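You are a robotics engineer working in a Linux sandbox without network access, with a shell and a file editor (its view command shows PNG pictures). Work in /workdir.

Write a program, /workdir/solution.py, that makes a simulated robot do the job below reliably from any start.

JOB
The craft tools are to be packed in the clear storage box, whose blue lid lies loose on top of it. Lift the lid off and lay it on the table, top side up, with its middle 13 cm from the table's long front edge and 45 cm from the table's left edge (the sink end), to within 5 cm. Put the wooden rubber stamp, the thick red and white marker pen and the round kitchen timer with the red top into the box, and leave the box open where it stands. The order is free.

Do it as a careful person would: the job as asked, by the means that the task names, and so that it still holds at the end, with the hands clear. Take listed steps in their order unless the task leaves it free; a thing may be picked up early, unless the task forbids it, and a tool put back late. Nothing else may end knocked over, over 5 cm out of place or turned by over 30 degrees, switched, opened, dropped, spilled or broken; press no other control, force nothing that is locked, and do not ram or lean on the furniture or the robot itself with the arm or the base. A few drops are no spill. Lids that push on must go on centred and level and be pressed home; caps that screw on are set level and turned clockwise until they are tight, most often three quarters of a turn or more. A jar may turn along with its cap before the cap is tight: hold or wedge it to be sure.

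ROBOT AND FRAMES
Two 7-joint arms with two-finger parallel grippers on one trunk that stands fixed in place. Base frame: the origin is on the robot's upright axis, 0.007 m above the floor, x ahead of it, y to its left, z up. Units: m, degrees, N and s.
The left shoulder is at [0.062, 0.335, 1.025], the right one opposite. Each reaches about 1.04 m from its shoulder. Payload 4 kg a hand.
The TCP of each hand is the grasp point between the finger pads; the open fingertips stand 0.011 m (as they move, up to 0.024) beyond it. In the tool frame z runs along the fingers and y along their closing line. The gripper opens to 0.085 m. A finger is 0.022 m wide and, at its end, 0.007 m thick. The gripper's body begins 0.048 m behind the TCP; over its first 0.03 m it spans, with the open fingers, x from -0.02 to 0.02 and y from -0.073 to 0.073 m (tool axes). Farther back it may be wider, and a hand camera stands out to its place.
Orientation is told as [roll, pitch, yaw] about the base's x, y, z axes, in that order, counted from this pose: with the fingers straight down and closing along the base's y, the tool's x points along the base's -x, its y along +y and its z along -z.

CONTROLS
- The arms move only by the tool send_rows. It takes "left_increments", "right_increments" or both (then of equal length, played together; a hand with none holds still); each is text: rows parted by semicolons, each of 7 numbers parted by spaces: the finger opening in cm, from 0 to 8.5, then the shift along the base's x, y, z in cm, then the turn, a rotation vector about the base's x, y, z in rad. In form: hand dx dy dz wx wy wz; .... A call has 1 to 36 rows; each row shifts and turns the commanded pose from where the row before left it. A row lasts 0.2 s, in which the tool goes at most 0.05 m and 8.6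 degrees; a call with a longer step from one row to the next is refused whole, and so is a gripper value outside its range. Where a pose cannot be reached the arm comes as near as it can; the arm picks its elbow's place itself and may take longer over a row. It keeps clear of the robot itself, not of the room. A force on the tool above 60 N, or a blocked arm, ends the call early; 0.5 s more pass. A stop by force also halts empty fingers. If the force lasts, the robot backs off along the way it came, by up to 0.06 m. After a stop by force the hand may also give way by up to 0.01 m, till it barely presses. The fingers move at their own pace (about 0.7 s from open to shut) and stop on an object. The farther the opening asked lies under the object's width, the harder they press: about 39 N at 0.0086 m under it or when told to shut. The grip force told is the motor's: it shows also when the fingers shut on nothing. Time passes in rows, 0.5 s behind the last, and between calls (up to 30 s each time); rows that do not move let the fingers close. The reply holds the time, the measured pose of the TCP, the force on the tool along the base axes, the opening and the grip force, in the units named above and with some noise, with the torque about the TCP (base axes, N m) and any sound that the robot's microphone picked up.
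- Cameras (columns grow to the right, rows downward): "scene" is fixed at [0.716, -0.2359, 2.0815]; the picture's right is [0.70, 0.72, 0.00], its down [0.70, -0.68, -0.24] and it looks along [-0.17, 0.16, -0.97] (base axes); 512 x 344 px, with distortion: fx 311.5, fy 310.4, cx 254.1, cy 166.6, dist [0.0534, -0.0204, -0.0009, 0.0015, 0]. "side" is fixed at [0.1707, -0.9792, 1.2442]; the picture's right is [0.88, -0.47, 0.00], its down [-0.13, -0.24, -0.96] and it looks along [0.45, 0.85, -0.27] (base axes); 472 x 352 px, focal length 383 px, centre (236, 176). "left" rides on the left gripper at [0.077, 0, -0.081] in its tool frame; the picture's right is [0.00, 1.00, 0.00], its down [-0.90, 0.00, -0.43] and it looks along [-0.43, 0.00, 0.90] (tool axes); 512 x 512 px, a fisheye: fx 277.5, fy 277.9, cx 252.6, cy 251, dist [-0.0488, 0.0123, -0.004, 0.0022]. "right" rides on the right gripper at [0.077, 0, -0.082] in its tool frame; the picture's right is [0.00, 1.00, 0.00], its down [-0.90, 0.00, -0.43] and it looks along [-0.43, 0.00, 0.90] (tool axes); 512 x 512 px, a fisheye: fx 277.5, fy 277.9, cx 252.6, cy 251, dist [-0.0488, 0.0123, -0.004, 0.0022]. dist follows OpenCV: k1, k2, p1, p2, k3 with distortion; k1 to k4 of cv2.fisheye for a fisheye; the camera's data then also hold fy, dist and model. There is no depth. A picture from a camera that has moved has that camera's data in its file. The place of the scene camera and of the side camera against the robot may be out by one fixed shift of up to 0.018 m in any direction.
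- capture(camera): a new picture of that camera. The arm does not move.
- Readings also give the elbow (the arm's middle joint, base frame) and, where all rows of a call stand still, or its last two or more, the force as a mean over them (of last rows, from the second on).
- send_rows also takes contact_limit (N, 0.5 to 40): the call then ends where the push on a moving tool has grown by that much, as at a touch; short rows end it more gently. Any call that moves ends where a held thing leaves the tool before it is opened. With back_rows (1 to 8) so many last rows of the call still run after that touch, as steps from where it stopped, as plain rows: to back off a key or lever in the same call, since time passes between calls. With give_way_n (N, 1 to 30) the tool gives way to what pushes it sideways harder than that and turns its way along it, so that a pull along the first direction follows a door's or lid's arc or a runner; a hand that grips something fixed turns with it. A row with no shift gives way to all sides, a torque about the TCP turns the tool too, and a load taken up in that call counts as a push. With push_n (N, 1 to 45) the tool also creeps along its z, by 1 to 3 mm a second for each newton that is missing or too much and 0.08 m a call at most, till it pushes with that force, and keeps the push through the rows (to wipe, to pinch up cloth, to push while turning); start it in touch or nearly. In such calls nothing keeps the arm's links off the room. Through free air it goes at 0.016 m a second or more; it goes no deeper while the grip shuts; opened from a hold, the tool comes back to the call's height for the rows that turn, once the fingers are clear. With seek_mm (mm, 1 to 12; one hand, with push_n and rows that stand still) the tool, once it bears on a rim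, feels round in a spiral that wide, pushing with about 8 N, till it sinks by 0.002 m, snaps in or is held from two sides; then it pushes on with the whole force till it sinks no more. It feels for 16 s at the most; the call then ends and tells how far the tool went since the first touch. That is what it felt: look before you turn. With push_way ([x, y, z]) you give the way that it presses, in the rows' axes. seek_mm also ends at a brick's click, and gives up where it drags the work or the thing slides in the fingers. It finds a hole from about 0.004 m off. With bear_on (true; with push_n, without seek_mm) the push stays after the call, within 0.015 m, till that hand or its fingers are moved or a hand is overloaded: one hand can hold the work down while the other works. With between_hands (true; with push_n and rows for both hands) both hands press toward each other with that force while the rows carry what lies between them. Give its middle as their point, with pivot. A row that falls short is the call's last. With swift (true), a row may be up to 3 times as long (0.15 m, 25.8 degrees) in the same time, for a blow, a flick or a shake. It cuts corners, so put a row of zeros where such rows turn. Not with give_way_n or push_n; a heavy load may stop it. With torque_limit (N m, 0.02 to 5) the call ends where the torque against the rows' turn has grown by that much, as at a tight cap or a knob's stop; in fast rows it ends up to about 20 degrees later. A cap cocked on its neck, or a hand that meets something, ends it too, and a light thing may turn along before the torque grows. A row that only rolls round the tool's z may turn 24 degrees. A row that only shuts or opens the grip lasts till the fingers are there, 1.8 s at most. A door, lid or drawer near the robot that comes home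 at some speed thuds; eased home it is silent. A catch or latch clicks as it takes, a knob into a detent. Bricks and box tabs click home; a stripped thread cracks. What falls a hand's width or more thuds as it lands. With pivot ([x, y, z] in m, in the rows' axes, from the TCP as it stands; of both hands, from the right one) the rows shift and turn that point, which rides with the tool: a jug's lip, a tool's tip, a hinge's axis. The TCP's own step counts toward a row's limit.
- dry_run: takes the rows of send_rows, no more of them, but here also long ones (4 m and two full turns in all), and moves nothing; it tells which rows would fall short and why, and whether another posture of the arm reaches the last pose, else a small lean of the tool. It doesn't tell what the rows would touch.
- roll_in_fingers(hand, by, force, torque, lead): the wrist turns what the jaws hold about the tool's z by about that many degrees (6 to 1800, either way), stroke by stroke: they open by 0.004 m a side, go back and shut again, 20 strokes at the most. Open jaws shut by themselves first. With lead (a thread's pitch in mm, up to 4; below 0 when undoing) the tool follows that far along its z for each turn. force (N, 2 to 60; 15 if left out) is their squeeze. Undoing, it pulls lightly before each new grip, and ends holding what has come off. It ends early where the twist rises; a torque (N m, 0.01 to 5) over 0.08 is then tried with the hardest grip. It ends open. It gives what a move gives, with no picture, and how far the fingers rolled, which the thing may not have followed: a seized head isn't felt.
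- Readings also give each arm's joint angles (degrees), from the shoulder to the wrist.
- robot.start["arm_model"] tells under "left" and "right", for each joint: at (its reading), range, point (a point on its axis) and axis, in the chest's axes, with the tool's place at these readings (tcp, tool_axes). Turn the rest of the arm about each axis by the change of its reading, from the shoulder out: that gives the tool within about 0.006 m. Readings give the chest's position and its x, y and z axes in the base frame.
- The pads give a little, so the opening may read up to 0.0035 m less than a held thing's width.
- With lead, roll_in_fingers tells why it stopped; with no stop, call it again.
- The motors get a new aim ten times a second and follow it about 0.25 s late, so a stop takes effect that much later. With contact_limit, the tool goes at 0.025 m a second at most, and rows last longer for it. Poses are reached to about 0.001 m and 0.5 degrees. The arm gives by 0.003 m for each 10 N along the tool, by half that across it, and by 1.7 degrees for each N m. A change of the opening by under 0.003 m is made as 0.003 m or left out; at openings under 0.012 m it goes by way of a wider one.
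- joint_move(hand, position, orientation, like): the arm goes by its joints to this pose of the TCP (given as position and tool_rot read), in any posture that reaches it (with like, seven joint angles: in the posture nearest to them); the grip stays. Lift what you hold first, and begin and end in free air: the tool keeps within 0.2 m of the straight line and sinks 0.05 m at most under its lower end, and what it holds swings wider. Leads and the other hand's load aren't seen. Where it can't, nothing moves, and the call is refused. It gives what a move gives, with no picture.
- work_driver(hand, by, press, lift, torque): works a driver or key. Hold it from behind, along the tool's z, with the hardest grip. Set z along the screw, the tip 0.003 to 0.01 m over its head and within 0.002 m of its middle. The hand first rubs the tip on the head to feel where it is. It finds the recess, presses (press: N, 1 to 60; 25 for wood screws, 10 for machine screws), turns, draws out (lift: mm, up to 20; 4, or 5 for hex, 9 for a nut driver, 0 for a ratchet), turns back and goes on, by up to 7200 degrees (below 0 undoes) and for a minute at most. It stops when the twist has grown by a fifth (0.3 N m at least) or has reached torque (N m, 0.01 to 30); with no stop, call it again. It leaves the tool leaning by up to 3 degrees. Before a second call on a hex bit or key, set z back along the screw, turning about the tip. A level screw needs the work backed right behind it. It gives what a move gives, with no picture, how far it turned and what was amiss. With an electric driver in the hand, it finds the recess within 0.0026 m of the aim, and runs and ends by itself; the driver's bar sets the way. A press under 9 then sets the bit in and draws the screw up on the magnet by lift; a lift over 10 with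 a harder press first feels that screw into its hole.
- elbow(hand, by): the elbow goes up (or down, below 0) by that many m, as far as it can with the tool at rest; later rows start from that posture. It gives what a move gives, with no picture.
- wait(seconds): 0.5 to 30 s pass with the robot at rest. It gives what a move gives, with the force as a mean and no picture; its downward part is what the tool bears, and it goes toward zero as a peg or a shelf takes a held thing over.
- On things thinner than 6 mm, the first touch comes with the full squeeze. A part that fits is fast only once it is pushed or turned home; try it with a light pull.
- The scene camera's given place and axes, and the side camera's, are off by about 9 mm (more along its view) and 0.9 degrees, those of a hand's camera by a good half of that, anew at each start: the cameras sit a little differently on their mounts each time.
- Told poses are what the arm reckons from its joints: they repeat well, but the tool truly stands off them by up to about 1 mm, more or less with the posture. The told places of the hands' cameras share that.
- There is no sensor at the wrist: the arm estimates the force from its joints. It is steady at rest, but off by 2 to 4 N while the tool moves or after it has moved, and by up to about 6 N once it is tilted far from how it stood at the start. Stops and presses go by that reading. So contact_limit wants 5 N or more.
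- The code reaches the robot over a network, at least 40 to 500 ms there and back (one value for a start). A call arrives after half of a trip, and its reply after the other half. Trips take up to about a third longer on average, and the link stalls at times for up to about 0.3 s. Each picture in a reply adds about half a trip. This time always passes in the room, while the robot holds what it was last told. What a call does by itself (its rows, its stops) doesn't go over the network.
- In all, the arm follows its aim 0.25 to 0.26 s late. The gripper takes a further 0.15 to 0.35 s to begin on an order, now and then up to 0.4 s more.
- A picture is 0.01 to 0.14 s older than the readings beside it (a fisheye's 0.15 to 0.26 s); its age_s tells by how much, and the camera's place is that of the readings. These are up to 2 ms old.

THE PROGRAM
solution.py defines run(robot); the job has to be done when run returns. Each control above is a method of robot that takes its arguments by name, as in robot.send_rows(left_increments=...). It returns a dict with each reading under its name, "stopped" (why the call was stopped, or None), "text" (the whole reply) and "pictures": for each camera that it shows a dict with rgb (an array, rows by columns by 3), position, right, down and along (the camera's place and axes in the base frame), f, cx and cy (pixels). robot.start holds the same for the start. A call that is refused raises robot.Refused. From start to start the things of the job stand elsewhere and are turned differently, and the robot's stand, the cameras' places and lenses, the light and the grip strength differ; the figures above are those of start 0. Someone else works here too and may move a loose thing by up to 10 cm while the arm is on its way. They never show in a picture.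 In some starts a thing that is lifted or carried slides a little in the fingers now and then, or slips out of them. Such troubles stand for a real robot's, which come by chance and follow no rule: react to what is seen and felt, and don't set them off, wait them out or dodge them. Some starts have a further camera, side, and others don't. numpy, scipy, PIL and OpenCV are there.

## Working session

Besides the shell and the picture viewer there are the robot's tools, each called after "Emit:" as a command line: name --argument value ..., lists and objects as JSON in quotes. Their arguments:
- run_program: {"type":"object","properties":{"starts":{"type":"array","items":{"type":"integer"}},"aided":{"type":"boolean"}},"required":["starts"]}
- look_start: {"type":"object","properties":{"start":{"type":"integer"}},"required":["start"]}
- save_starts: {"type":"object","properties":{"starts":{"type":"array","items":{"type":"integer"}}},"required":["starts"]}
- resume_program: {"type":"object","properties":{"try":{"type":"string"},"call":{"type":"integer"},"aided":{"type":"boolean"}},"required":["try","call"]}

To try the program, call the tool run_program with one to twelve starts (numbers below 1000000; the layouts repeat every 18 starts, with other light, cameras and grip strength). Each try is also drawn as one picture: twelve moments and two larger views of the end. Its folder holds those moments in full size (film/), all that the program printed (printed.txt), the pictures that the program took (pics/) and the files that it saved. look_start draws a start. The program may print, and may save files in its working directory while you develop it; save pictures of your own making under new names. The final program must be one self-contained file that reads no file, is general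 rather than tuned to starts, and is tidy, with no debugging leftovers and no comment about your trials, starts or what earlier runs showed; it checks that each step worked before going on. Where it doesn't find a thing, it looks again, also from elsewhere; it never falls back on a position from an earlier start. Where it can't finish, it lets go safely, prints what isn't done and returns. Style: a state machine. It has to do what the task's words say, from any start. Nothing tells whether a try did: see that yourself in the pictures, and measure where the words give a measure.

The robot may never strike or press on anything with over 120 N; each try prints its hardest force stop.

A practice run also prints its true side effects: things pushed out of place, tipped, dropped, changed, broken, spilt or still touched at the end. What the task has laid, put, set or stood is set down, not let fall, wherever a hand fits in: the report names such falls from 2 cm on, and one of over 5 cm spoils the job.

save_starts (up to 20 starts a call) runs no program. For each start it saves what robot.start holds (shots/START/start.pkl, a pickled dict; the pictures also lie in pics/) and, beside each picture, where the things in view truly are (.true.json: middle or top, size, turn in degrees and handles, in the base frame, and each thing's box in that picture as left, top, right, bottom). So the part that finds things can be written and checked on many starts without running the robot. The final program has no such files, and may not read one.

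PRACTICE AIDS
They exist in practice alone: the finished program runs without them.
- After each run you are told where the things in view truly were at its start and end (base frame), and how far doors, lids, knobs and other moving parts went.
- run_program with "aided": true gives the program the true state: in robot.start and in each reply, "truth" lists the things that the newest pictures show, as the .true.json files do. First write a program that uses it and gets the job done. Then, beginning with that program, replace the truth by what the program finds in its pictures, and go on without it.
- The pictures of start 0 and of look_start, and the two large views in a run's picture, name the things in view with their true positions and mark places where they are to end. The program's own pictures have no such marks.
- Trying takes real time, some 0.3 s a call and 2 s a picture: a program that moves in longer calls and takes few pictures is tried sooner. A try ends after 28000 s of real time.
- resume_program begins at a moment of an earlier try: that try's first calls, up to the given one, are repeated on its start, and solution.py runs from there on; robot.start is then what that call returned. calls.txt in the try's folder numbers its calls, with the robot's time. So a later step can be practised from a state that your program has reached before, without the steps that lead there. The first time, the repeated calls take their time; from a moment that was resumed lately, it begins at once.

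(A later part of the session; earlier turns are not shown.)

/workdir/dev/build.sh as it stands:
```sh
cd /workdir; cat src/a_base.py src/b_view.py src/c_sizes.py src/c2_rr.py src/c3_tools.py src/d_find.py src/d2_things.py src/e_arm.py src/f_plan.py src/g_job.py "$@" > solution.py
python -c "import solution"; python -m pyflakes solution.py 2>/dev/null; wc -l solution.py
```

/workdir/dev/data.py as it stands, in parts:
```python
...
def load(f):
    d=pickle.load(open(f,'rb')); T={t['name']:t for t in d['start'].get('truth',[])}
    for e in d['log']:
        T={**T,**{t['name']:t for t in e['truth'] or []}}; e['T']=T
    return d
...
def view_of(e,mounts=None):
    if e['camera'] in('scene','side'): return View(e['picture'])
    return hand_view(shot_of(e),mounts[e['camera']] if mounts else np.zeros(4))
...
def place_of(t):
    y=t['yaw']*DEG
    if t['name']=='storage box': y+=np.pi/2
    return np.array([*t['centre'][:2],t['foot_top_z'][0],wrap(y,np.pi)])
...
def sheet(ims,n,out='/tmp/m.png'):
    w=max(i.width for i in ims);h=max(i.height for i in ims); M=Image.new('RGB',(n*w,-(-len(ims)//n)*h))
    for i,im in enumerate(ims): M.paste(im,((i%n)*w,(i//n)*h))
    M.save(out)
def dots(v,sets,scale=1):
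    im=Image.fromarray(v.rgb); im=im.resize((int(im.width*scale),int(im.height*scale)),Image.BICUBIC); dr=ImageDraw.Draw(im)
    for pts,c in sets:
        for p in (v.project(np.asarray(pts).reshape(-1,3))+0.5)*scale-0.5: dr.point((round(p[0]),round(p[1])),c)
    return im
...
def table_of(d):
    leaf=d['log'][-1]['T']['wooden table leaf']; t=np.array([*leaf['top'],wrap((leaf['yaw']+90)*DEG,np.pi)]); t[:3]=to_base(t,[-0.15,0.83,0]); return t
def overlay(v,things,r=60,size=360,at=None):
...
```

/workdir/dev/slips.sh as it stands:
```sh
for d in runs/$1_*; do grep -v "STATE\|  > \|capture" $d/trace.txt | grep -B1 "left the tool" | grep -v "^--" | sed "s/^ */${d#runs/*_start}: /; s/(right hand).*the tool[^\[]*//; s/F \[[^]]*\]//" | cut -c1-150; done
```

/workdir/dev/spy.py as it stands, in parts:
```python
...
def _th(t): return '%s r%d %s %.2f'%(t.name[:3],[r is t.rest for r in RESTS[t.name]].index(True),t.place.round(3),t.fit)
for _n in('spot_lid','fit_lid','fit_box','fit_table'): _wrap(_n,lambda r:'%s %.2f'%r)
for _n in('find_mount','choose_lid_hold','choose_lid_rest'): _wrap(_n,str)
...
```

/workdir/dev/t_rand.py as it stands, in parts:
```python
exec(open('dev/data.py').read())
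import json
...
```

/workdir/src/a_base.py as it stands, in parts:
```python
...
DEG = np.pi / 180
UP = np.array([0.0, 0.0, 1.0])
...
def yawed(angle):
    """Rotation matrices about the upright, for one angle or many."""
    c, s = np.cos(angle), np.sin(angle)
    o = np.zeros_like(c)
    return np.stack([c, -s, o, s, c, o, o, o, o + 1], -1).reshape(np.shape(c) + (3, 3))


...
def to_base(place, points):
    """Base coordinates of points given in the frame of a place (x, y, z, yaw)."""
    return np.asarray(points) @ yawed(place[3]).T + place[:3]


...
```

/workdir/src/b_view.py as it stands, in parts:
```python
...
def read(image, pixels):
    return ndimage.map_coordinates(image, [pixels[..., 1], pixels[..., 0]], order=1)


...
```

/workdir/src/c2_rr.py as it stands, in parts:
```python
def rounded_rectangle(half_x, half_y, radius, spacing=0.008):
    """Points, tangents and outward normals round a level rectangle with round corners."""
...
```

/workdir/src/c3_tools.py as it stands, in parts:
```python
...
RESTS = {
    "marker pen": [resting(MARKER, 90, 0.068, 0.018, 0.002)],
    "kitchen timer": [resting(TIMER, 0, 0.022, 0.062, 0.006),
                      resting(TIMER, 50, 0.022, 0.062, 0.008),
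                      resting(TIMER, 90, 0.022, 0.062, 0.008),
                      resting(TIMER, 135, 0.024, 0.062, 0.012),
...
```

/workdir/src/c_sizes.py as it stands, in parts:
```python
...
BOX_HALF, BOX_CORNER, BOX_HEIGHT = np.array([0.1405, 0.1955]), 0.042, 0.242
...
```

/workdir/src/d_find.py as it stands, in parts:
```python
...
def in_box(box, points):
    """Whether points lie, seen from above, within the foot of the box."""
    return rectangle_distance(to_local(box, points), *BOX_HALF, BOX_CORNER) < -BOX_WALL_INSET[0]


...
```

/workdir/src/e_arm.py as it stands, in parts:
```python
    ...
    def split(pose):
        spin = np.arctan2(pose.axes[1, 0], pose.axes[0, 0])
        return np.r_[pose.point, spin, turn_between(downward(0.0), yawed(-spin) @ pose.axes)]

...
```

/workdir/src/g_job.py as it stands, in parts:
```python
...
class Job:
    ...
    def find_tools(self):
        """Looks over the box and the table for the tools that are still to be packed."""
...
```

```bash
cd /workdir && grep -n -B4 -A48 -m1 "SETBACK" runs/025_start1/trace.txt | cut -c1-200
```

```text
76-   put room 0.043 cost 0.31
77-STATE set_tool_down rub r0 [ 0.529 -0.059  0.815  2.116] 0.55 
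78-   47 r 133.6 [0.5288, -0.0595, 1.1169] F [0.2, -0.1, -0.2] 0.0851 0.1 [0.541, -0.056, 0.855] 116.0 0  thud 
79-   48 r 135.4 [0.5288, -0.0595, 1.1167] F [0.2, 0.0, -0.2] 0.0 26.9 [0.541, -0.056, 0.855] 116.0 0   
80:SETBACK
81-STATE recover  
82-   49 r 136.8 [0.5288, -0.0595, 1.1167] F [0.2, 0.0, -0.1] 0.0189 0.1 [0.541, -0.056, 0.855] 116.0 0   
83-   50 r 137.8 [0.5288, -0.0595, 1.1167] F [0.1, 0.0, -0.2] 0.0189 0.0 [0.541, -0.056, 0.855] 116.0 0   
84-   51 r 139.6 [0.5288, -0.0595, 1.1167] F [0.1, 0.0, -0.2] 0.0851 0.2 [0.541, -0.056, 0.855] 116.0 0   
85-STATE find_tools  []
86-   52 r 142.3 [0.4289, -0.2232, 1.1911] F [-0.1, -0.7, 0.9] 0.0851 0.1 [0.541, -0.056, 0.855] 116.0 0   [ 16  -5  -6  89   8  76 -22]
87-   53 capture right #15
88-   54 r 144.4 [0.4886, -0.4434, 1.1207] F [-1.6, 0.2, 0.8] 0.0851 0.0 [0.541, -0.056, 0.855] 116.0 0   
89-   55 capture right #16
90-   56 r 146.5 [0.5085, -0.6837, 1.0905] F [-0.7, -0.9, 0.2] 0.0851 0.1 [0.541, -0.056, 0.855] 116.0 0   
91-   57 capture right #17
92-   > fit_box [ 0.5493 -0.1237  0.7748 -0.1439] 0.18 1.6s
93-   > candidates ['mar r0 [ 0.6   -0.667  0.775  5.169] 0.55', 'mar r0 [ 0.599 -0.667  0.775  5.169] 0.55', 'mar r0 [ 0.56  -0.543  0.775  1.74 ] 0.12'] 6.5s
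94-   > fallen_candidates [] 0.1s
95-   > candidates ['kit r0 [ 0.573 -0.507  0.775  0.   ] 0.47', 'kit r0 [ 0.573 -0.507  0.775  0.   ] 0.47', 'kit r0 [ 0.342 -0.654  0.775  0.   ] 0.12'] 0.6s
96-   > fallen_candidates [] 0.1s
97-   > candidates ['rub r0 [ 0.521 -0.849  0.775  1.494] 0.20', 'rub r0 [ 0.698 -0.655  0.775  3.098] 0.20', 'rub r0 [ 0.478 -0.829  0.775 -0.087] 0.18'] 4.1s
98-   > fallen_candidates [] 0.1s
99-   > fallen_candidates ['rub r0 [ 0.543 -0.056  0.815  2.062] 0.29', 'rub r0 [ 0.54  -0.054  0.815  2.018] 0.28'] 2.2s
100-STATE choose_tool rub r0 [ 0.529 -0.059  0.815  2.116] 0.55 
101-   > choose_take cost 0.13 room 0.035 [ 0.  0. -1.] 0.5s
102-STATE reach_tool rub r0 [ 0.543 -0.056  0.815  2.062] 0.29 
103-   58 r 166.8 [0.559, -0.0589, 1.1173] F [-0.9, -1.9, 0.6] 0.0851 0.0 [0.541, -0.056, 0.855] 116.0 0   [ 28  39   0  38   0 104  -8]
104-   59 capture right #18
105-   60 r 168.6 [0.5421, -0.0563, 0.9543] F [-0.4, -0.2, 0.4] 0.0851 0.1 [0.541, -0.056, 0.855] 116.0 0   
106-   61 capture right #19
107-STATE grip_tool rub r0 [ 0.54  -0.056  0.815  2.029] 0.49 
108-   62 r 172.0 [0.5394, -0.0559, 0.9543] F [-0.9, -0.3, 0.9] 0.0621 0.1 [0.541, -0.056, 0.855] 116.0 0   
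109-   63 r 176.0 [0.5398, -0.0557, 0.8688] F [-0.2, -1.5, 1.3] 0.0621 0.1 [0.541, -0.056, 0.855] 116.0 0   
110-   64 r 177.8 [0.5396, -0.0557, 0.8693] F [-1.2, -1.1, 0.6] 0.0248 33.8 [0.541, -0.055, 0.855] 116.0 0   
111-STATE carry_tool rub r0 [ 0.54  -0.056  0.815  2.029] 0.49 
112-   65 r 179.8 [0.5399, -0.0551, 0.9543] F [-0.3, -0.5, -0.3] 0.0248 33.9 [0.541, -0.055, 0.94] 116.0 0   
113-   66 r 181.7 [0.5294, -0.0455, 1.1163] F [-0.3, -0.9, -0.1] 0.0248 34.0 [0.531, -0.045, 1.102] 116.0 0   
114-   put room 0.032 cost 0.31
115-STATE set_tool_down rub r0 [ 0.53  -0.045  0.815  2.029] 0.49 
116-   67 r 189.5 [0.5299, -0.0451, 0.9583] F [-0.6, -1.5, -0.1] 0.0248 33.4 [0.531, -0.045, 0.945] 116.0 0   
117-   68 r 194.4 [0.5305, -0.0448, 0.8693] F [-0.5, -0.9, 1.2] 0.0248 33.5 [0.532, -0.045, 0.856] 116.0 0 stopped in row 22 (right hand): the force on the tool changed by as mu  
118-   69 r 195.8 [0.5296, -0.0452, 0.8695] F [-0.2, -1.0, -0.1] 0.0464 0.0 [0.531, -0.045, 0.855] 116.0 0   
119-   70 r 197.7 [0.5302, -0.0456, 0.9549] F [-1.5, -0.9, -0.5] 0.0464 0.1 [0.531, -0.045, 0.855] 116.0 0   
120-   71 capture right #20
121-   72 r 199.5 [0.5294, -0.046, 1.1173] F [-0.5, -0.3, 0.9] 0.0464 0.0 [0.531, -0.045, 0.855] 116.0 0   
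122-   73 r 201.1 [0.5296, -0.0462, 1.1164] F [-0.6, -0.5, 0.7] 0.0851 0.0 [0.531, -0.045, 0.855] 116.0 0   
123-STATE find_tools  ['rub r0 [ 0.53  -0.045  0.815  2.051] 0.48']
124-   74 r 205.4 [0.4279, -0.224, 1.1913] F [-0.7, -0.3, 0.4] 0.0851 0.0 [0.531, -0.045, 0.855] 116.0 0   [ 26  -6   3  89   9  76 -24]
125-   75 capture right #21
126-   76 r 207.4 [0.489, -0.4441, 1.1204] F [-0.4, 0.6, -0.2] 0.0851 0.1 [0.531, -0.045, 0.855] 116.0 0   
127-   77 capture right #22
128-   78 r 210.1 [0.509, -0.6829, 1.0905] F [-1.2, -0.2, 0.6] 0.0851 0.0 [0.531, -0.045, 0.855] 116.0 0   
```

```bash
cd /workdir && bash dev/build.sh dev/spy.py; ls runs/025_start0; cat > dev/score.py <<'E'
exec(open('dev/data.py').read())
import re
for f in sorted(glob.glob('runs/%s_*/log.pkl'%sys.argv[1])):
    d=load(f); T=d['log'][-1]['T']; leaf=T.get('wooden table leaf'); tr=open(f.replace('log.pkl','trace.txt')).read()
    c=leaf.get('top') or leaf.get('centre'); goal=np.r_[c[:2],0]+yawed((leaf['yaw']+90)*DEG)@[-0.02,0.38,0]
    box=place_of(T['storage box']); fits=lambda n:[float(x) for x in re.findall(r'> %s .*\] (-?\d\.\d\d) '%n,tr)]
    close=[float(x) for x in re.findall(r'STATE grip_tool .*\] (\d\.\d\d)',tr)]; far=[float(x) for x in re.findall(r'STATE reach_tool .*\] (\d\.\d\d)',tr)]
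    last=re.findall(r"\] (\d\.\d\d)'",re.findall(r'STATE find_tools.*',tr)[-1])
    F=max(np.linalg.norm(eval(x)) for x in re.findall(r'F (\[[^]]*\])',tr))
    print('%-16s'%f.split('/')[1],'lid %2.0f'%(1000*np.linalg.norm(goal[:2]-T['box lid']['centre'][:2])),'in',[int(in_box(box,np.array(T[n]['centre']))) for n in RESTS],'patch %.2f lid %.2f box %.2f tab %.2f'%tuple(min(fits(n)) for n in('spot_lid','fit_lid','fit_box','fit_table')),'far %.2f close %.2f packed %s F %.0f'%(min(far),min(close),min(last),F),'sb',tr.count('SETBACK'))
E
python dev/score.py 024; python dev/score.py 025
```

```text
1558 solution.py
calls.txt
film
film.png
log.pkl
pics
printed.txt
solution.py
trace.txt
024_start15      lid  1 in [1, 1, 1] patch 0.94 lid 0.47 box 0.13 tab 0.54 far 0.41 close 0.51 packed 0.36 F 8 sb 2
024_start24      lid 16 in [1, 1, 1] patch 1.00 lid 0.56 box 0.12 tab 0.65 far 0.41 close 0.44 packed 0.45 F 7 sb 0
024_start30      lid  6 in [1, 1, 1] patch 0.92 lid 0.55 box 0.11 tab 0.44 far 0.42 close 0.55 packed 0.42 F 5 sb 1
024_start37      lid 12 in [1, 1, 1] patch 0.89 lid 0.52 box 0.13 tab 0.37 far 0.47 close 0.50 packed 0.40 F 9 sb 2
024_start42      lid 23 in [1, 1, 1] patch 0.96 lid 0.45 box 0.10 tab 0.29 far 0.45 close 0.47 packed 0.45 F 4 sb 0
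024_start43      lid 14 in [1, 1, 1] patch 0.96 lid 0.49 box 0.13 tab 0.55 far 0.45 close 0.50 packed 0.48 F 5 sb 0
024_start44      lid 12 in [1, 1, 1] patch 0.83 lid 0.60 box 0.14 tab 0.72 far 0.31 close 0.50 packed 0.41 F 11 sb 4
024_start45      lid 21 in [1, 1, 1] patch 0.93 lid 0.57 box 0.09 tab 0.49 far 0.34 close 0.45 packed 0.55 F 7 sb 0
025_start0       lid 32 in [1, 1, 1] patch 0.20 lid 0.48 box 0.12 tab 0.56 far 0.38 close 0.40 packed 0.31 F 9 sb 1
025_start1       lid 18 in [1, 1, 1] patch 0.99 lid 0.49 box 0.14 tab 0.48 far 0.29 close 0.42 packed 0.43 F 11 sb 3
025_start2       lid 15 in [1, 1, 1] patch 0.99 lid 0.33 box 0.14 tab 0.56 far 0.40 close 0.45 packed 0.45 F 6 sb 3
025_start3       lid 17 in [1, 1, 1] patch 0.56 lid 0.56 box 0.09 tab 0.60 far 0.43 close 0.53 packed 0.49 F 5 sb 1
025_start4       lid 25 in [1, 1, 1] patch 0.48 lid 0.46 box 0.11 tab 0.63 far 0.25 close 0.29 packed 0.28 F 9 sb 2
025_start5       lid 18 in [1, 1, 1] patch 0.89 lid 0.57 box 0.12 tab 0.56 far 0.46 close 0.59 packed 0.35 F 5 sb 2
```

Emit:
run_program --starts '[1800,1801,1802,1803,1804,1805,1806,1807,1808,1809,1810,1811]' --aided true

```text
start 1800: the program ran to its end; ended at 405 s after 135 calls; force stops 0; side effects: none; picture: runs/026_start1800/film.png
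truly, at the start (base frame, m): box lid middle [0.617, 0.035, 1.028], turned 3.0 degrees; kitchen timer middle [0.672, -0.531, 0.791], turned -29.0 degrees; storage box middle [0.637, 0.036, 0.895], turned -87.0 degrees; rubber stamp middle [0.657, -0.308, 0.813], turned 103.0 degrees; marker pen middle [0.544, -0.3, 0.783], turned -71.0 degrees
truly, at the end (base frame, m): box lid middle [0.56, 0.485, 0.786], turned -11.0 degrees; wooden table leaf top [0.613, 0.105, 0.774], turned -87.0 degrees; kitchen timer middle [0.688, -0.056, 0.831], turned -43.0 degrees; storage box middle [0.637, 0.036, 0.895], turned -87.0 degrees; rubber stamp middle [0.589, 0.091, 0.853], turned 63.0 degrees; marker pen middle [0.638, 0.026, 0.823], turned 69.0 degrees
truly, parts that move: dial turns from 0 (shut) to 355 (open) degrees: 0 at the start, 0 to 0.1 on the way, 0.1 at the end
Setback in carry_tool: the right hand lost what it held
Setback in carry_tool: the right hand lost what it held
The job is done.

start 1801: the program ran to its end; ended at 293 s after 99 calls; force stops 0; side effects: none; picture: runs/026_start1801/film.png
truly, at the start (base frame, m): box lid middle [0.53, -0.122, 1.033], turned -8.0 degrees; kitchen timer middle [0.572, -0.507, 0.797], turned 31.0 degrees; storage box middle [0.55, -0.125, 0.9], turned -98.0 degrees; rubber stamp middle [0.452, -0.503, 0.818], turned 82.0 degrees; marker pen middle [0.597, -0.666, 0.788], turned -63.0 degrees; plywood blank middle [0.541, -0.131, 0.813], turned -95.0 degrees
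truly, at the end (base frame, m): box lid middle [0.585, 0.39, 0.791], turned -21.0 degrees; wooden table leaf top [0.584, 0.011, 0.779], turned -95.0 degrees; kitchen timer middle [0.511, -0.179, 0.836], turned 71.0 degrees; storage box middle [0.55, -0.125, 0.9], turned -98.0 degrees; rubber stamp middle [0.528, -0.063, 0.858], turned 122.0 degrees; marker pen middle [0.595, -0.128, 0.828], turned 76.0 degrees; dial middle [0.511, -0.179, 0.867], turned to 0.0 degrees (shut 0.0, open 355.0)
truly, parts that move: dial turns from 0 (shut) to 355 (open) degrees: 0 at the start, 0 to 0 on the way, 0 at the end
The job is done.

start 1802: the program ran to its end; ended at 276 s after 103 calls; force stops 0; side effects: none; picture: runs/026_start1802/film.png
truly, at the start (base frame, m): box lid middle [0.595, 0.05, 1.039], turned 179.0 degrees; kitchen timer middle [0.721, -0.276, 0.803], turned -73.0 degrees; storage box middle [0.575, 0.05, 0.907], turned 89.0 degrees; rubber stamp middle [0.707, -0.402, 0.825], turned -51.0 degrees; marker pen middle [0.583, -0.306, 0.795], turned -133.0 degrees
truly, at the end (base frame, m): box lid middle [0.563, 0.481, 0.798], turned 168.0 degrees; wooden table leaf top [0.609, 0.103, 0.786], turned -88.0 degrees; kitchen timer middle [0.545, -0.009, 0.843], turned -73.0 degrees; storage box middle [0.575, 0.05, 0.907], turned 89.0 degrees; rubber stamp middle [0.549, 0.146, 0.865], turned -151.0 degrees; marker pen middle [0.576, 0.096, 0.835], turned -154.0 degrees
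truly, parts that move: dial turns from 0 (shut) to 355 (open) degrees: 0 at the start, 0 to 0 on the way, 0 at the end
The job is done.

start 1803: the program ran to its end; ended at 348 s after 117 calls; force stops 0; side effects: none; picture: runs/026_start1803/film.png
truly, at the start (base frame, m): box lid middle [0.607, 0.02, 1.035], turned 3.0 degrees; kitchen timer middle [0.547, -0.516, 0.798], turned -110.0 degrees; storage box middle [0.627, 0.021, 0.902], turned -87.0 degrees; rubber stamp middle [0.676, -0.244, 0.82], turned -51.0 degrees; marker pen middle [0.527, -0.388, 0.79], turned 164.0 degrees
truly, at the end (base frame, m): box lid middle [0.551, 0.468, 0.793], turned -13.0 degrees; wooden table leaf top [0.603, 0.09, 0.781], turned -87.0 degrees; kitchen timer middle [0.666, -0.063, 0.852], turned -118.0 degrees; storage box middle [0.627, 0.021, 0.902], turned -87.0 degrees; rubber stamp middle [0.608, 0.097, 0.86], turned -51.0 degrees; marker pen middle [0.626, -0.01, 0.83], turned -136.0 degrees
truly, parts that move: dial turns from 0 (shut) to 355 (open) degrees: 0 at the start, 0 to 0.2 on the way, 0.2 at the end
Setback in carry_tool: the right hand lost what it held
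The job is done.

start 1804: the program ran to its end; ended at 277 s after 103 calls; force stops 0; side effects: none; picture: runs/026_start1804/film.png
truly, at the start (base frame, m): box lid middle [0.631, 0.019, 1.024], turned 172.0 degrees; kitchen timer middle [0.722, -0.48, 0.788], turned 143.0 degrees; storage box middle [0.611, 0.022, 0.892], turned 82.0 degrees; rubber stamp middle [0.685, -0.25, 0.81], turned -97.0 degrees; marker pen middle [0.582, -0.622, 0.78], turned 27.0 degrees
truly, at the end (base frame, m): box lid middle [0.593, 0.494, 0.783], turned 170.0 degrees; wooden table leaf top [0.639, 0.117, 0.771], turned -89.0 degrees; kitchen timer middle [0.571, -0.047, 0.828], turned -177.0 degrees; storage box middle [0.611, 0.022, 0.892], turned 82.0 degrees; rubber stamp middle [0.592, 0.103, 0.85], turned -117.0 degrees; marker pen middle [0.645, 0.017, 0.82], turned 86.0 degrees
truly, parts that move: dial turns from 0 (shut) to 355 (open) degrees: 0 at the start, 0 to 0.1 on the way, 0.1 at the end
The job is done.

start 1805: the program ran to its end; ended at 282 s after 99 calls; force stops 0; side effects: none; picture: runs/026_start1805/film.png
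truly, at the start (base frame, m): box lid middle [0.568, 0.038, 1.037], turned -2.0 degrees; kitchen timer middle [0.736, -0.403, 0.801], turned -99.0 degrees; storage box middle [0.588, 0.037, 0.904], turned -92.0 degrees; rubber stamp middle [0.499, -0.278, 0.822], turned 163.0 degrees; marker pen middle [0.554, -0.51, 0.793], turned -58.0 degrees; plywood blank middle [0.58, 0.03, 0.817], turned -89.0 degrees; plywood blank middle [0.584, 0.038, 0.805], turned -92.0 degrees; plywood blank middle [0.588, 0.045, 0.793], turned -95.0 degrees
truly, at the end (base frame, m): box lid middle [0.577, 0.45, 0.795], turned -15.0 degrees; wooden table leaf top [0.613, 0.06, 0.784], turned -89.0 degrees; kitchen timer middle [0.557, -0.02, 0.841], turned -59.0 degrees; storage box middle [0.588, 0.037, 0.904], turned -92.0 degrees; rubber stamp middle [0.561, 0.124, 0.862], turned -96.0 degrees; marker pen middle [0.634, 0.038, 0.832], turned 82.0 degrees
truly, parts that move: dial turns from 0 (shut) to 355 (open) degrees: 0 at the start, 0 to 0.1 on the way, 0.1 at the end
The job is done.

start 1806: the program ran to its end; ended at 266 s after 102 calls; force stops 0; side effects: none; picture: runs/026_start1806/film.png
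truly, at the start (base frame, m): box lid middle [0.618, -0.053, 1.034], turned 174.0 degrees; kitchen timer middle [0.664, -0.611, 0.797], turned -91.0 degrees; storage box middle [0.598, -0.051, 0.901], turned 84.0 degrees; rubber stamp middle [0.544, -0.329, 0.819], turned 155.0 degrees; marker pen middle [0.537, -0.54, 0.789], turned -172.0 degrees
truly, at the end (base frame, m): box lid middle [0.635, 0.396, 0.792], turned 162.0 degrees; wooden table leaf top [0.647, 0.018, 0.78], turned -94.0 degrees; kitchen timer middle [0.589, -0.14, 0.837], turned 9.0 degrees; storage box middle [0.598, -0.051, 0.901], turned 84.0 degrees; rubber stamp middle [0.575, 0.042, 0.859], turned 175.0 degrees; marker pen middle [0.596, -0.049, 0.829], turned -152.0 degrees
truly, parts that move: dial turns from 0 (shut) to 355 (open) degrees: 0 at the start, 0 to 0 on the way, 0 at the end
The job is done.

start 1807: the program ran to its end; ended at 309 s after 99 calls; force stops 0; side effects: none; picture: runs/026_start1807/film.png
truly, at the start (base frame, m): box lid middle [0.627, 0.022, 1.024], turned 1.0 degrees; kitchen timer middle [0.728, -0.337, 0.788], turned 90.0 degrees; storage box middle [0.647, 0.023, 0.891], turned -89.0 degrees; rubber stamp middle [0.552, -0.519, 0.809], turned 89.0 degrees; marker pen middle [0.64, -0.44, 0.779], turned 6.0 degrees
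truly, at the end (base frame, m): box lid middle [0.586, 0.478, 0.782], turned -11.0 degrees; wooden table leaf top [0.626, 0.092, 0.77], turned -89.0 degrees; kitchen timer middle [0.618, -0.053, 0.827], turned 109.0 degrees; storage box middle [0.647, 0.023, 0.891], turned -89.0 degrees; rubber stamp middle [0.622, 0.11, 0.849], turned 15.0 degrees; marker pen middle [0.647, 0.051, 0.819], turned 25.0 degrees
truly, parts that move: dial turns from 0 (shut) to 355 (open) degrees: 0 at the start, 0 to 0.1 on the way, 0.1 at the end
The job is done.

start 1808: the program ran to its end; ended at 493 s after 144 calls; force stops 0; side effects: none; picture: runs/026_start1808/film.png
truly, at the start (base frame, m): box lid middle [0.576, -0.054, 1.033], turned 167.0 degrees; kitchen timer middle [0.56, -0.437, 0.797], turned 158.0 degrees; storage box middle [0.556, -0.05, 0.901], turned 77.0 degrees; rubber stamp middle [0.458, -0.577, 0.819], turned 135.0 degrees; marker pen middle [0.45, -0.354, 0.789], turned -99.0 degrees; plywood blank middle [0.566, -0.044, 0.814], turned 80.0 degrees; plywood blank middle [0.56, -0.051, 0.802], turned 77.0 degrees; plywood blank middle [0.555, -0.057, 0.79], turned 74.0 degrees
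truly, at the end (base frame, m): box lid middle [0.568, 0.421, 0.792], turned 162.0 degrees; wooden table leaf top [0.575, 0.024, 0.78], turned -94.0 degrees; kitchen timer middle [0.583, -0.134, 0.837], turned -2.0 degrees; storage box middle [0.556, -0.05, 0.901], turned 77.0 degrees; rubber stamp middle [0.53, 0.046, 0.859], turned 114.0 degrees; marker pen middle [0.558, -0.049, 0.829], turned 60.0 degrees
truly, parts that move: dial turns from 0 (shut) to 355 (open) degrees: 0 at the start, 0 to 0 on the way, 0 at the end
Setback in set_tool_down: something is in the way of the right hand
Setback in reach_tool: the rubber stamp is not where it seemed to be
The job is done.

start 1809: the program ran to its end; ended at 386 s after 135 calls; force stops 0; side effects: none; picture: runs/026_start1809/film.png
truly, at the start (base frame, m): box lid middle [0.451, 0.092, 1.041], turned 5.0 degrees; kitchen timer middle [0.509, -0.175, 0.805], turned 107.0 degrees; storage box middle [0.471, 0.094, 0.908], turned -85.0 degrees; rubber stamp middle [0.61, -0.231, 0.826], turned 145.0 degrees; marker pen middle [0.604, -0.542, 0.797], turned 92.0 degrees; plywood blank middle [0.464, 0.085, 0.821], turned -82.0 degrees; plywood blank middle [0.467, 0.094, 0.809], turned -85.0 degrees; plywood blank middle [0.47, 0.102, 0.797], turned -88.0 degrees; dial middle [0.509, -0.175, 0.835], turned to 0.0 degrees (shut 0.0, open 355.0)
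truly, at the end (base frame, m): box lid middle [0.388, 0.536, 0.8], turned -17.0 degrees; wooden table leaf top [0.444, 0.162, 0.788], turned -85.0 degrees; kitchen timer middle [0.462, 0.005, 0.845], turned -116.0 degrees; storage box middle [0.471, 0.094, 0.908], turned -85.0 degrees; rubber stamp middle [0.45, 0.166, 0.866], turned 165.0 degrees; marker pen middle [0.469, 0.092, 0.836], turned -30.0 degrees
truly, parts that move: dial turns from 0 (shut) to 355 (open) degrees: 0 at the start, 0 to 0.1 on the way, 0.1 at the end
Setback in carry_tool: the right hand lost what it held
Setback in carry_tool: the right hand lost what it held
The job is done.

start 1810: the program ran to its end; ended at 267 s after 99 calls; force stops 0; side effects: none; picture: runs/026_start1810/film.png
truly, at the start (base frame, m): box lid middle [0.578, 0.078, 1.042], turned 11.0 degrees; kitchen timer middle [0.692, -0.19, 0.806], turned 9.0 degrees; storage box middle [0.598, 0.081, 0.91], turned -79.0 degrees; rubber stamp middle [0.719, -0.423, 0.828], turned 179.0 degrees; marker pen middle [0.724, -0.337, 0.798], turned 156.0 degrees
truly, at the end (base frame, m): box lid middle [0.548, 0.484, 0.8], turned -12.0 degrees; kitchen timer middle [0.586, -0.011, 0.846], turned 109.0 degrees; storage box middle [0.598, 0.081, 0.91], turned -79.0 degrees; rubber stamp middle [0.537, 0.163, 0.868], turned -141.0 degrees; marker pen middle [0.614, 0.087, 0.838], turned 136.0 degrees
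truly, parts that move: dial turns from 0 (shut) to 355 (open) degrees: 0 at the start, 0 to 0.2 on the way, 0.2 at the end
The job is done.

start 1811: the program ran to its end; ended at 435 s after 139 calls; force stops 0; side effects: none; picture: runs/026_start1811/film.png
truly, at the start (base frame, m): box lid middle [0.6, 0.157, 1.038], turned -172.0 degrees; kitchen timer middle [0.676, -0.104, 0.802], turned 62.0 degrees; storage box middle [0.58, 0.154, 0.906], turned 98.0 degrees; rubber stamp middle [0.516, -0.104, 0.824], turned 147.0 degrees; marker pen middle [0.507, -0.49, 0.794], turned -71.0 degrees
truly, at the end (base frame, m): box lid middle [0.525, 0.55, 0.796], turned 174.0 degrees; wooden table leaf top [0.579, 0.146, 0.785], turned -87.0 degrees; kitchen timer middle [0.559, 0.092, 0.842], turned 98.0 degrees; storage box middle [0.58, 0.154, 0.906], turned 98.0 degrees; rubber stamp middle [0.565, 0.239, 0.864], turned 129.0 degrees; marker pen middle [0.626, 0.162, 0.833], turned 87.0 degrees
truly, parts that move: dial turns from 0 (shut) to 355 (open) degrees: 0 at the start, 0 to 0.2 on the way, 0.2 at the end
Setback in carry_tool: the right hand lost what it held
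Setback in carry_tool: the right hand lost what it held
The job is done.
```

```bash
cd /workdir && python dev/score.py 026; bash dev/slips.sh 026; grep -n -B22 -A62 -m1 "SETBACK" runs/026_start1808/trace.txt | cut -c1-200
```

```text
026_start1800    lid 13 in [1, 1, 1] patch 0.99 lid 0.52 box 0.09 tab 0.58 far 0.36 close 0.47 packed 0.52 F 8 sb 2
026_start1801    lid 12 in [1, 1, 1] patch 0.98 lid 0.57 box 0.12 tab 0.50 far 0.42 close 0.54 packed 0.45 F 7 sb 0
026_start1802    lid 13 in [1, 1, 1] patch 1.00 lid 0.58 box 0.15 tab 0.49 far 0.38 close 0.49 packed 0.42 F 8 sb 0
026_start1803    lid 12 in [1, 1, 1] patch 0.99 lid 0.55 box 0.11 tab 0.53 far 0.39 close 0.47 packed 0.41 F 7 sb 1
026_start1804    lid 20 in [1, 1, 1] patch 0.99 lid 0.57 box 0.16 tab 0.48 far 0.42 close 0.45 packed 0.49 F 6 sb 0
026_start1805    lid 14 in [1, 1, 1] patch 0.79 lid 0.50 box 0.08 tab 0.63 far 0.51 close 0.49 packed 0.44 F 5 sb 0
026_start1806    lid 19 in [1, 1, 1] patch 0.98 lid 0.60 box 0.10 tab 0.29 far 0.47 close 0.50 packed 0.48 F 6 sb 0
026_start1807    lid 15 in [1, 1, 1] patch 1.00 lid 0.59 box 0.10 tab 0.45 far 0.44 close 0.47 packed 0.41 F 11 sb 0
026_start1808    lid 21 in [1, 1, 1] patch 0.95 lid 0.38 box 0.13 tab 0.55 far 0.31 close 0.40 packed 0.48 F 6 sb 2
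026_start1809    lid  4 in [1, 1, 1] patch 0.83 lid 0.48 box 0.10 tab 0.38 far 0.44 close 0.52 packed 0.51 F 6 sb 2
026_start1810    lid 27 in [1, 1, 1] patch 0.99 lid 0.55 box 0.07 tab 0.47 far 0.34 close 0.47 packed 0.44 F 3 sb 0
026_start1811    lid 29 in [1, 1, 1] patch 0.95 lid 0.58 box 0.10 tab 0.74 far 0.48 close 0.43 packed 0.42 F 7 sb 2
1800: 88 r 249.0 [0.6733, -0.5311, 0.8012]  0.0611 34.3 [0.672, -0.532, 0.791] -29.0 0   
1800: 89 r 251.9 [0.6711, -0.5088, 0.877]  0.0 12.8 [0.673, -0.552, 0.791] -30.0 0 stopped in row 6 
1800: 106 r 308.8 [0.6714, -0.5529, 0.8012]  0.0615 34.0 [0.672, -0.552, 0.791] -30.0 0   
1800: 107 r 312.7 [0.6606, -0.4086, 0.8767]  0.0225 2.1 [0.668, -0.463, 0.791] -27.0 0 stopped in row 12 
1803: 88 r 250.9 [0.5485, -0.517, 0.8072]  0.062 36.9 [0.547, -0.516, 0.798] -110.0 0   
1803: 89 r 254.2 [0.5955, -0.4589, 0.8829]  0.0512 0.1 [0.609, -0.539, 0.812] -137.0 90 stopped in row 8 
1809: 88 r 249.3 [0.6022, -0.5362, 0.8155]  0.0167 29.9 [0.604, -0.542, 0.797] 92.0 0   
1809: 89 r 252.5 [0.5637, -0.4293, 0.8454]  0.0 23.3 [0.576, -0.466, 0.797] 92.0 0 stopped in row 11 
1809: 106 r 302.1 [0.5737, -0.4594, 0.8151]  0.0167 29.9 [0.575, -0.466, 0.797] 91.0 0   
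1809: 107 r 307.0 [0.5003, -0.2587, 0.8446]  0.0 22.0 [0.499, -0.256, 0.797] 90.0 0 stopped in row 19 
1811: 48 r 129.3 [0.6772, -0.1053, 0.8098]  0.0614 26.8 [0.676, -0.104, 0.802] 62.0 0   
1811: 49 r 133.5 [0.6323, -0.1968, 0.8864]  0.0413 2.2 [0.631, -0.195, 0.802] 78.0 0 stopped in row 15 
1811: 110 r 336.0 [0.5097, -0.4861, 0.8135]  0.0166 26.5 [0.507, -0.49, 0.794] -71.0 0   
1811: 111 r 341.8 [0.6225, -0.2102, 0.8422]  0.0 21.0 [0.603, -0.231, 0.793] -73.0 18 stopped in row 22 
128-   85 r 259.7 [0.5167, -0.5963, 1.0949] F [-1.2, -2.8, -0.2] 0.0852 0.1 [0.583, -0.134, 0.837] -2.0 0   
129-   86 capture right #24
130-   > fit_box [ 0.6653 -0.0732  0.7791 -0.0867] 0.21 1.8s
131-   > candidates ['rub r0 [ 0.459 -0.573  0.779  2.323] 0.37', 'rub r0 [ 0.459 -0.573  0.779  2.323] 0.37', 'rub r0 [ 0.359 -0.431  0.779 -0.098] 0.21'] 3.6s
132-STATE choose_tool kit r0 [ 0.583 -0.134  0.819 -2.793] 0.49 
133-   > choose_take cost 0.19 room 0.247 [ 0.3  -0.17 -0.94] 0.6s
134-STATE reach_tool rub r0 [ 0.459 -0.573  0.779  2.323] 0.37 
135-   87 r 270.2 [0.5304, -0.5802, 1.1213] F [-1.6, -2.1, -0.2] 0.0849 0.0 [0.458, -0.577, 0.819] 135.0 0   [-26  16   2  78   0  67  -2]
136-   88 capture right #25
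137-   89 r 272.7 [0.4608, -0.574, 0.9212] F [-1.2, -2.4, -0.2] 0.0852 0.0 [0.458, -0.577, 0.819] 135.0 0   
138-   90 capture right #26
139-STATE grip_tool rub r0 [ 0.46  -0.576  0.779  2.356] 0.54 
140-   91 r 274.8 [0.4622, -0.5766, 0.9218] F [-1.7, -1.9, -0.4] 0.0621 0.0 [0.458, -0.577, 0.819] 135.0 0   
141-   92 r 279.0 [0.4617, -0.5764, 0.8364] F [-1.2, -2.6, 0.0] 0.0621 0.1 [0.458, -0.577, 0.819] 135.0 0   
142-   93 r 280.8 [0.4616, -0.5764, 0.8363] F [-1.2, -2.7, 0.2] 0.0252 32.7 [0.459, -0.576, 0.819] 135.0 1   
143-STATE carry_tool rub r0 [ 0.46  -0.576  0.779  2.356] 0.54 
144-   94 r 288.6 [0.6379, -0.3987, 0.8932] F [-1.2, -3.4, -1.8] 0.0252 32.6 [0.636, -0.401, 0.876] -165.0 1   
145-   95 r 292.1 [0.6742, 0.0016, 1.1202] F [-0.8, -2.7, -2.1] 0.0252 32.4 [0.673, 0.0, 1.103] -165.0 2   
146-   put room 0.036 cost 0.48
147-STATE set_tool_down rub r0 [0.672 0.001 0.819 3.403] 0.54 
148-   96 r 295.5 [0.6742, 0.0011, 1.0763] F [-2.0, -2.0, -2.0] 0.0252 32.7 [0.673, -0.001, 1.059] -165.0 4 stopped in row 13 (right hand): the force on the tool changed by as mu  
149-   97 r 297.1 [0.6735, 0.0025, 1.0754] F [-1.8, -2.0, -2.0] 0.0252 33.1 [0.673, 0.0, 1.059] -165.0 5 stopped in row 4 (right hand): the force on the tool changed by as muc  
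150:SETBACK
151-STATE recover  
152-   98 r 305.1 [0.6634, -0.1211, 1.1223] F [-1.4, -1.9, -1.6] 0.0252 32.8 [0.663, -0.123, 1.105] -166.0 5   
153-   99 r 313.1 [0.6486, -0.2906, 1.1223] F [-0.9, -1.6, -2.1] 0.0252 32.7 [0.648, -0.293, 1.106] -166.0 4   
154-   100 r 321.1 [0.6433, -0.3673, 0.9924] F [-2.3, -2.4, -1.5] 0.0252 32.9 [0.642, -0.37, 0.976] -166.0 4   
155-   101 r 329.1 [0.6407, -0.3978, 0.8912] F [0.2, -2.1, -0.4] 0.0252 32.8 [0.639, -0.4, 0.875] 170.0 4   
156-   102 r 337.1 [0.5843, -0.4537, 0.8914] F [-0.5, -1.0, -0.5] 0.0252 32.6 [0.582, -0.455, 0.875] 135.0 4   
157-   103 r 345.1 [0.4656, -0.5727, 0.891] F [-1.4, -1.8, 0.1] 0.0252 33.0 [0.463, -0.573, 0.875] 135.0 4   
158-   104 r 348.5 [0.4643, -0.577, 0.8368] F [-0.3, -3.3, 5.4] 0.0252 32.9 [0.461, -0.577, 0.82] 135.0 4   
159-   105 r 350.5 [0.4642, -0.5768, 0.8367] F [-1.1, -2.0, 0.3] 0.0441 0.0 [0.46, -0.579, 0.819] 135.0 0   
160-   106 r 355.7 [0.5311, -0.5796, 1.1183] F [-2.9, -1.5, -0.4] 0.0441 0.1 [0.46, -0.579, 0.819] 135.0 0   
161-   107 r 357.5 [0.531, -0.5795, 1.1186] F [-2.9, -1.5, -0.4] 0.0852 0.1 [0.46, -0.579, 0.819] 135.0 0   
162-STATE find_tools  ['mar r0 [ 0.557 -0.047  0.819  1.045] 0.51', 'kit r0 [ 0.583 -0.134  0.819  0.   ] 0.48']
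163-   108 r 360.6 [0.5445, -0.1734, 1.1956] F [-1.3, -2.6, -0.9] 0.0852 0.0 [0.46, -0.579, 0.819] 135.0 0   [ 22  12   0  69   9  78 -23]
164-   109 capture right #27
165-   110 r 363.2 [0.6035, -0.3939, 1.1247] F [-2.5, -3.3, -0.5] 0.0852 0.0 [0.46, -0.579, 0.819] 135.0 0   
166-   111 capture right #28
167-   112 r 365.8 [0.6236, -0.6334, 1.0941] F [-0.3, -2.6, 0.0] 0.0852 0.1 [0.46, -0.579, 0.819] 135.0 0   
168-   113 capture right #29
169-   > fit_box [ 0.555  -0.0467  0.7791 -0.2104] 0.15 1.7s
170-   > candidates ['rub r0 [ 0.712 -0.289  0.779  1.538] 0.31', 'rub r0 [ 0.386 -0.298  0.779  1.473] 0.31', 'rub r0 [ 0.386 -0.298  0.779  1.473] 0.31'] 3.8s
171-   > fallen_candidates ['rub r0 [ 0.796 -0.851  0.779  1.473] 0.21', 'rub r3 [ 0.828 -0.283  0.779  6.21 ] 0.17', 'rub r3 [ 0.931 -0.281  0.779  1.832] 0.16'] 14.4s
172-   > fallen_candidates ['rub r1 [ 0.555 -0.06   0.819  5.788] 0.30', 'rub r1 [ 0.555 -0.06   0.819  5.788] 0.30', 'rub r0 [ 0.589 -0.075  0.819  2.64 ] 0.23'] 8.3s
173-STATE choose_tool rub r0 [0.672 0.001 0.819 3.403] 0.54 
174-   > choose_take cost 0.16 room 0.042 [-0.15  0.09 -0.98] 0.7s
175-STATE reach_tool rub r0 [ 0.712 -0.289  0.779  1.538] 0.31 
176-   114 r 399.3 [0.7555, -0.321, 1.1212] F [-0.5, -3.2, -0.6] 0.0852 0.0 [0.46, -0.579, 0.819] 135.0 0   [ -1  40   2  39  -8  79 -28]
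177-   115 capture right #30
178-   116 r 402.0 [0.7114, -0.2891, 0.9202] F [0.3, -1.9, 0.6] 0.0852 0.0 [0.46, -0.579, 0.819] 135.0 0   
179-   117 capture right #31
180-SETBACK
181-STATE recover  
182-   118 r 405.7 [0.7113, -0.2891, 0.9202] F [0.3, -2.0, 0.4] 0.0852 0.0 [0.46, -0.579, 0.819] 135.0 0   
183-   119 r 409.9 [0.7549, -0.3201, 1.1219] F [-0.6, -2.8, -0.8] 0.0852 0.0 [0.46, -0.579, 0.819] 135.0 0   
184-   120 r 411.1 [0.7549, -0.32, 1.1217] F [-0.4, -2.9, -0.9] 0.0852 0.0 [0.46, -0.579, 0.819] 135.0 0   
185-STATE find_tools  ['mar r0 [ 0.557 -0.047  0.819  1.045] 0.51', 'kit r0 [ 0.583 -0.134  0.819  0.   ] 0.48']
186-   121 r 414.0 [0.4339, -0.1466, 1.1954] F [-1.3, -2.7, -0.3] 0.0852 0.1 [0.46, -0.579, 0.819] 135.0 0   [ 27   1  -8  83  13  78 -36]
187-   122 capture right #32
188-   123 r 416.4 [0.494, -0.3674, 1.1255] F [-1.2, -1.9, -0.5] 0.0852 0.0 [0.46, -0.579, 0.819] 135.0 0   
189-   124 capture right #33
190-   125 r 419.0 [0.5136, -0.6074, 1.0949] F [-2.0, -2.3, -1.8] 0.0852 0.0 [0.46, -0.579, 0.819] 135.0 0   
191-   126 capture right #34
192-   > fit_box [ 0.558  -0.0357  0.7791 -0.2204] 0.18 1.6s
193-   > candidates ['rub r0 [ 0.46  -0.575  0.779  2.323] 0.31', 'rub r0 [ 0.46  -0.575  0.779  2.323] 0.31', 'rub r0 [ 0.359 -0.439  0.779 -0.065] 0.20'] 3.9s
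194-   > fallen_candidates ['rub r0 [ 0.542 -0.366  0.779  1.56 ] 0.04', 'rub r2 [ 0.57  -0.313  0.779  1.654] 0.03'] 4.5s
195-   > fallen_candidates ['rub r1 [ 0.549 -0.057  0.819  2.629] 0.32', 'rub r1 [ 0.549 -0.057  0.819  2.629] 0.32', 'rub r3 [ 0.58  -0.005  0.819  1.159] 0.20'] 8.1s
196-STATE choose_tool rub r0 [ 0.712 -0.289  0.779  1.538] 0.31 
197-   > choose_take cost 0.05 room 0.286 [-0.15  0.09 -0.98] 0.9s
198-STATE reach_tool rub r0 [ 0.46  -0.575  0.779  2.323] 0.31 
199-   127 r 442.0 [0.4595, -0.5746, 1.1208] F [1.0, -1.0, -1.4] 0.0852 0.1 [0.46, -0.579, 0.819] 135.0 0   [-31  30   0  53   0 107   2]
200-   128 capture right #35
201-   129 r 444.6 [0.4596, -0.5749, 0.9206] F [0.3, -1.4, -1.5] 0.0852 0.0 [0.46, -0.579, 0.819] 135.0 0   
202-   130 capture right #36
203-STATE grip_tool rub r0 [ 0.46  -0.578  0.779  2.334] 0.40 
204-   131 r 448.7 [0.4597, -0.5773, 0.9213] F [0.4, -0.7, -1.6] 0.0624 0.2 [0.46, -0.579, 0.819] 135.0 0   
205-   132 r 452.9 [0.459, -0.5774, 0.8356] F [0.9, -1.2, -0.9] 0.0624 0.0 [0.46, -0.579, 0.819] 135.0 0   
206-   133 r 454.7 [0.4595, -0.5774, 0.8362] F [0.9, -1.2, -0.5] 0.0252 32.8 [0.46, -0.578, 0.819] 135.0 1   
207-STATE carry_tool rub r0 [ 0.46  -0.578  0.779  2.334] 0.40 
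208-   134 r 461.1 [0.4861, -0.3542, 0.8924] F [0.7, -2.2, -1.3] 0.0252 33.6 [0.486, -0.355, 0.875] 115.0 1   
209-   135 r 464.7 [0.5303, 0.0476, 1.1218] F [-1.4, -1.8, -2.6] 0.0252 32.8 [0.533, 0.048, 1.104] 114.0 6   
210-   put room 0.023 cost 0.85
211-STATE set_tool_down rub r0 [0.53  0.047 0.819 1.985] 0.40 
212-   136 r 472.7 [0.5298, 0.0474, 0.9635] F [0.5, -1.3, -0.8] 0.0252 32.5 [0.53, 0.046, 0.946] 114.0 1   
```

```bash
cd /workdir && cat > dev/t_box5.py <<'E'
exec(open('dev/data.py').read())
ims=[]
for f,k in (('runs/026_start1808/log.pkl',6),('runs/026_start1810/log.pkl',0)):
    d=load(f); es=[e for e in d['log'] if e['tag']=='find_tools'][k:k+2]; box=place_of(es[0]['T']['storage box'])
    for e in es:
        v=view_of(e,d['mounts']); rim=rounded_rectangle(*BOX_HALF,BOX_CORNER,0.03)[0]+BOX_HEIGHT*UP
        ims.append(dots(v,[(to_base(box,rim),'lime')]+([(to_base(np.array([0.6653,-0.0732,0.7791,-0.0867]),rim),'red')] if k else []),1.4))
sheet(ims,2)
E
python dev/t_box5.py; grep -h "fit_box" runs/026_start1808/trace.txt
```

```text
   > fit_box [ 0.5578 -0.048   0.783  -0.2267] 0.13 1.2s
   > fit_box [ 0.556  -0.0482  0.7791 -0.2142] 0.17 9.7s
   > fit_box [ 0.5588 -0.036   0.7791 -0.2179] 0.16 7.4s
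   > fit_box [ 0.6653 -0.0732  0.7791 -0.0867] 0.21 1.8s
   > fit_box [ 0.555  -0.0467  0.7791 -0.2104] 0.15 1.7s
   > fit_box [ 0.558  -0.0357  0.7791 -0.2204] 0.18 1.6s
```

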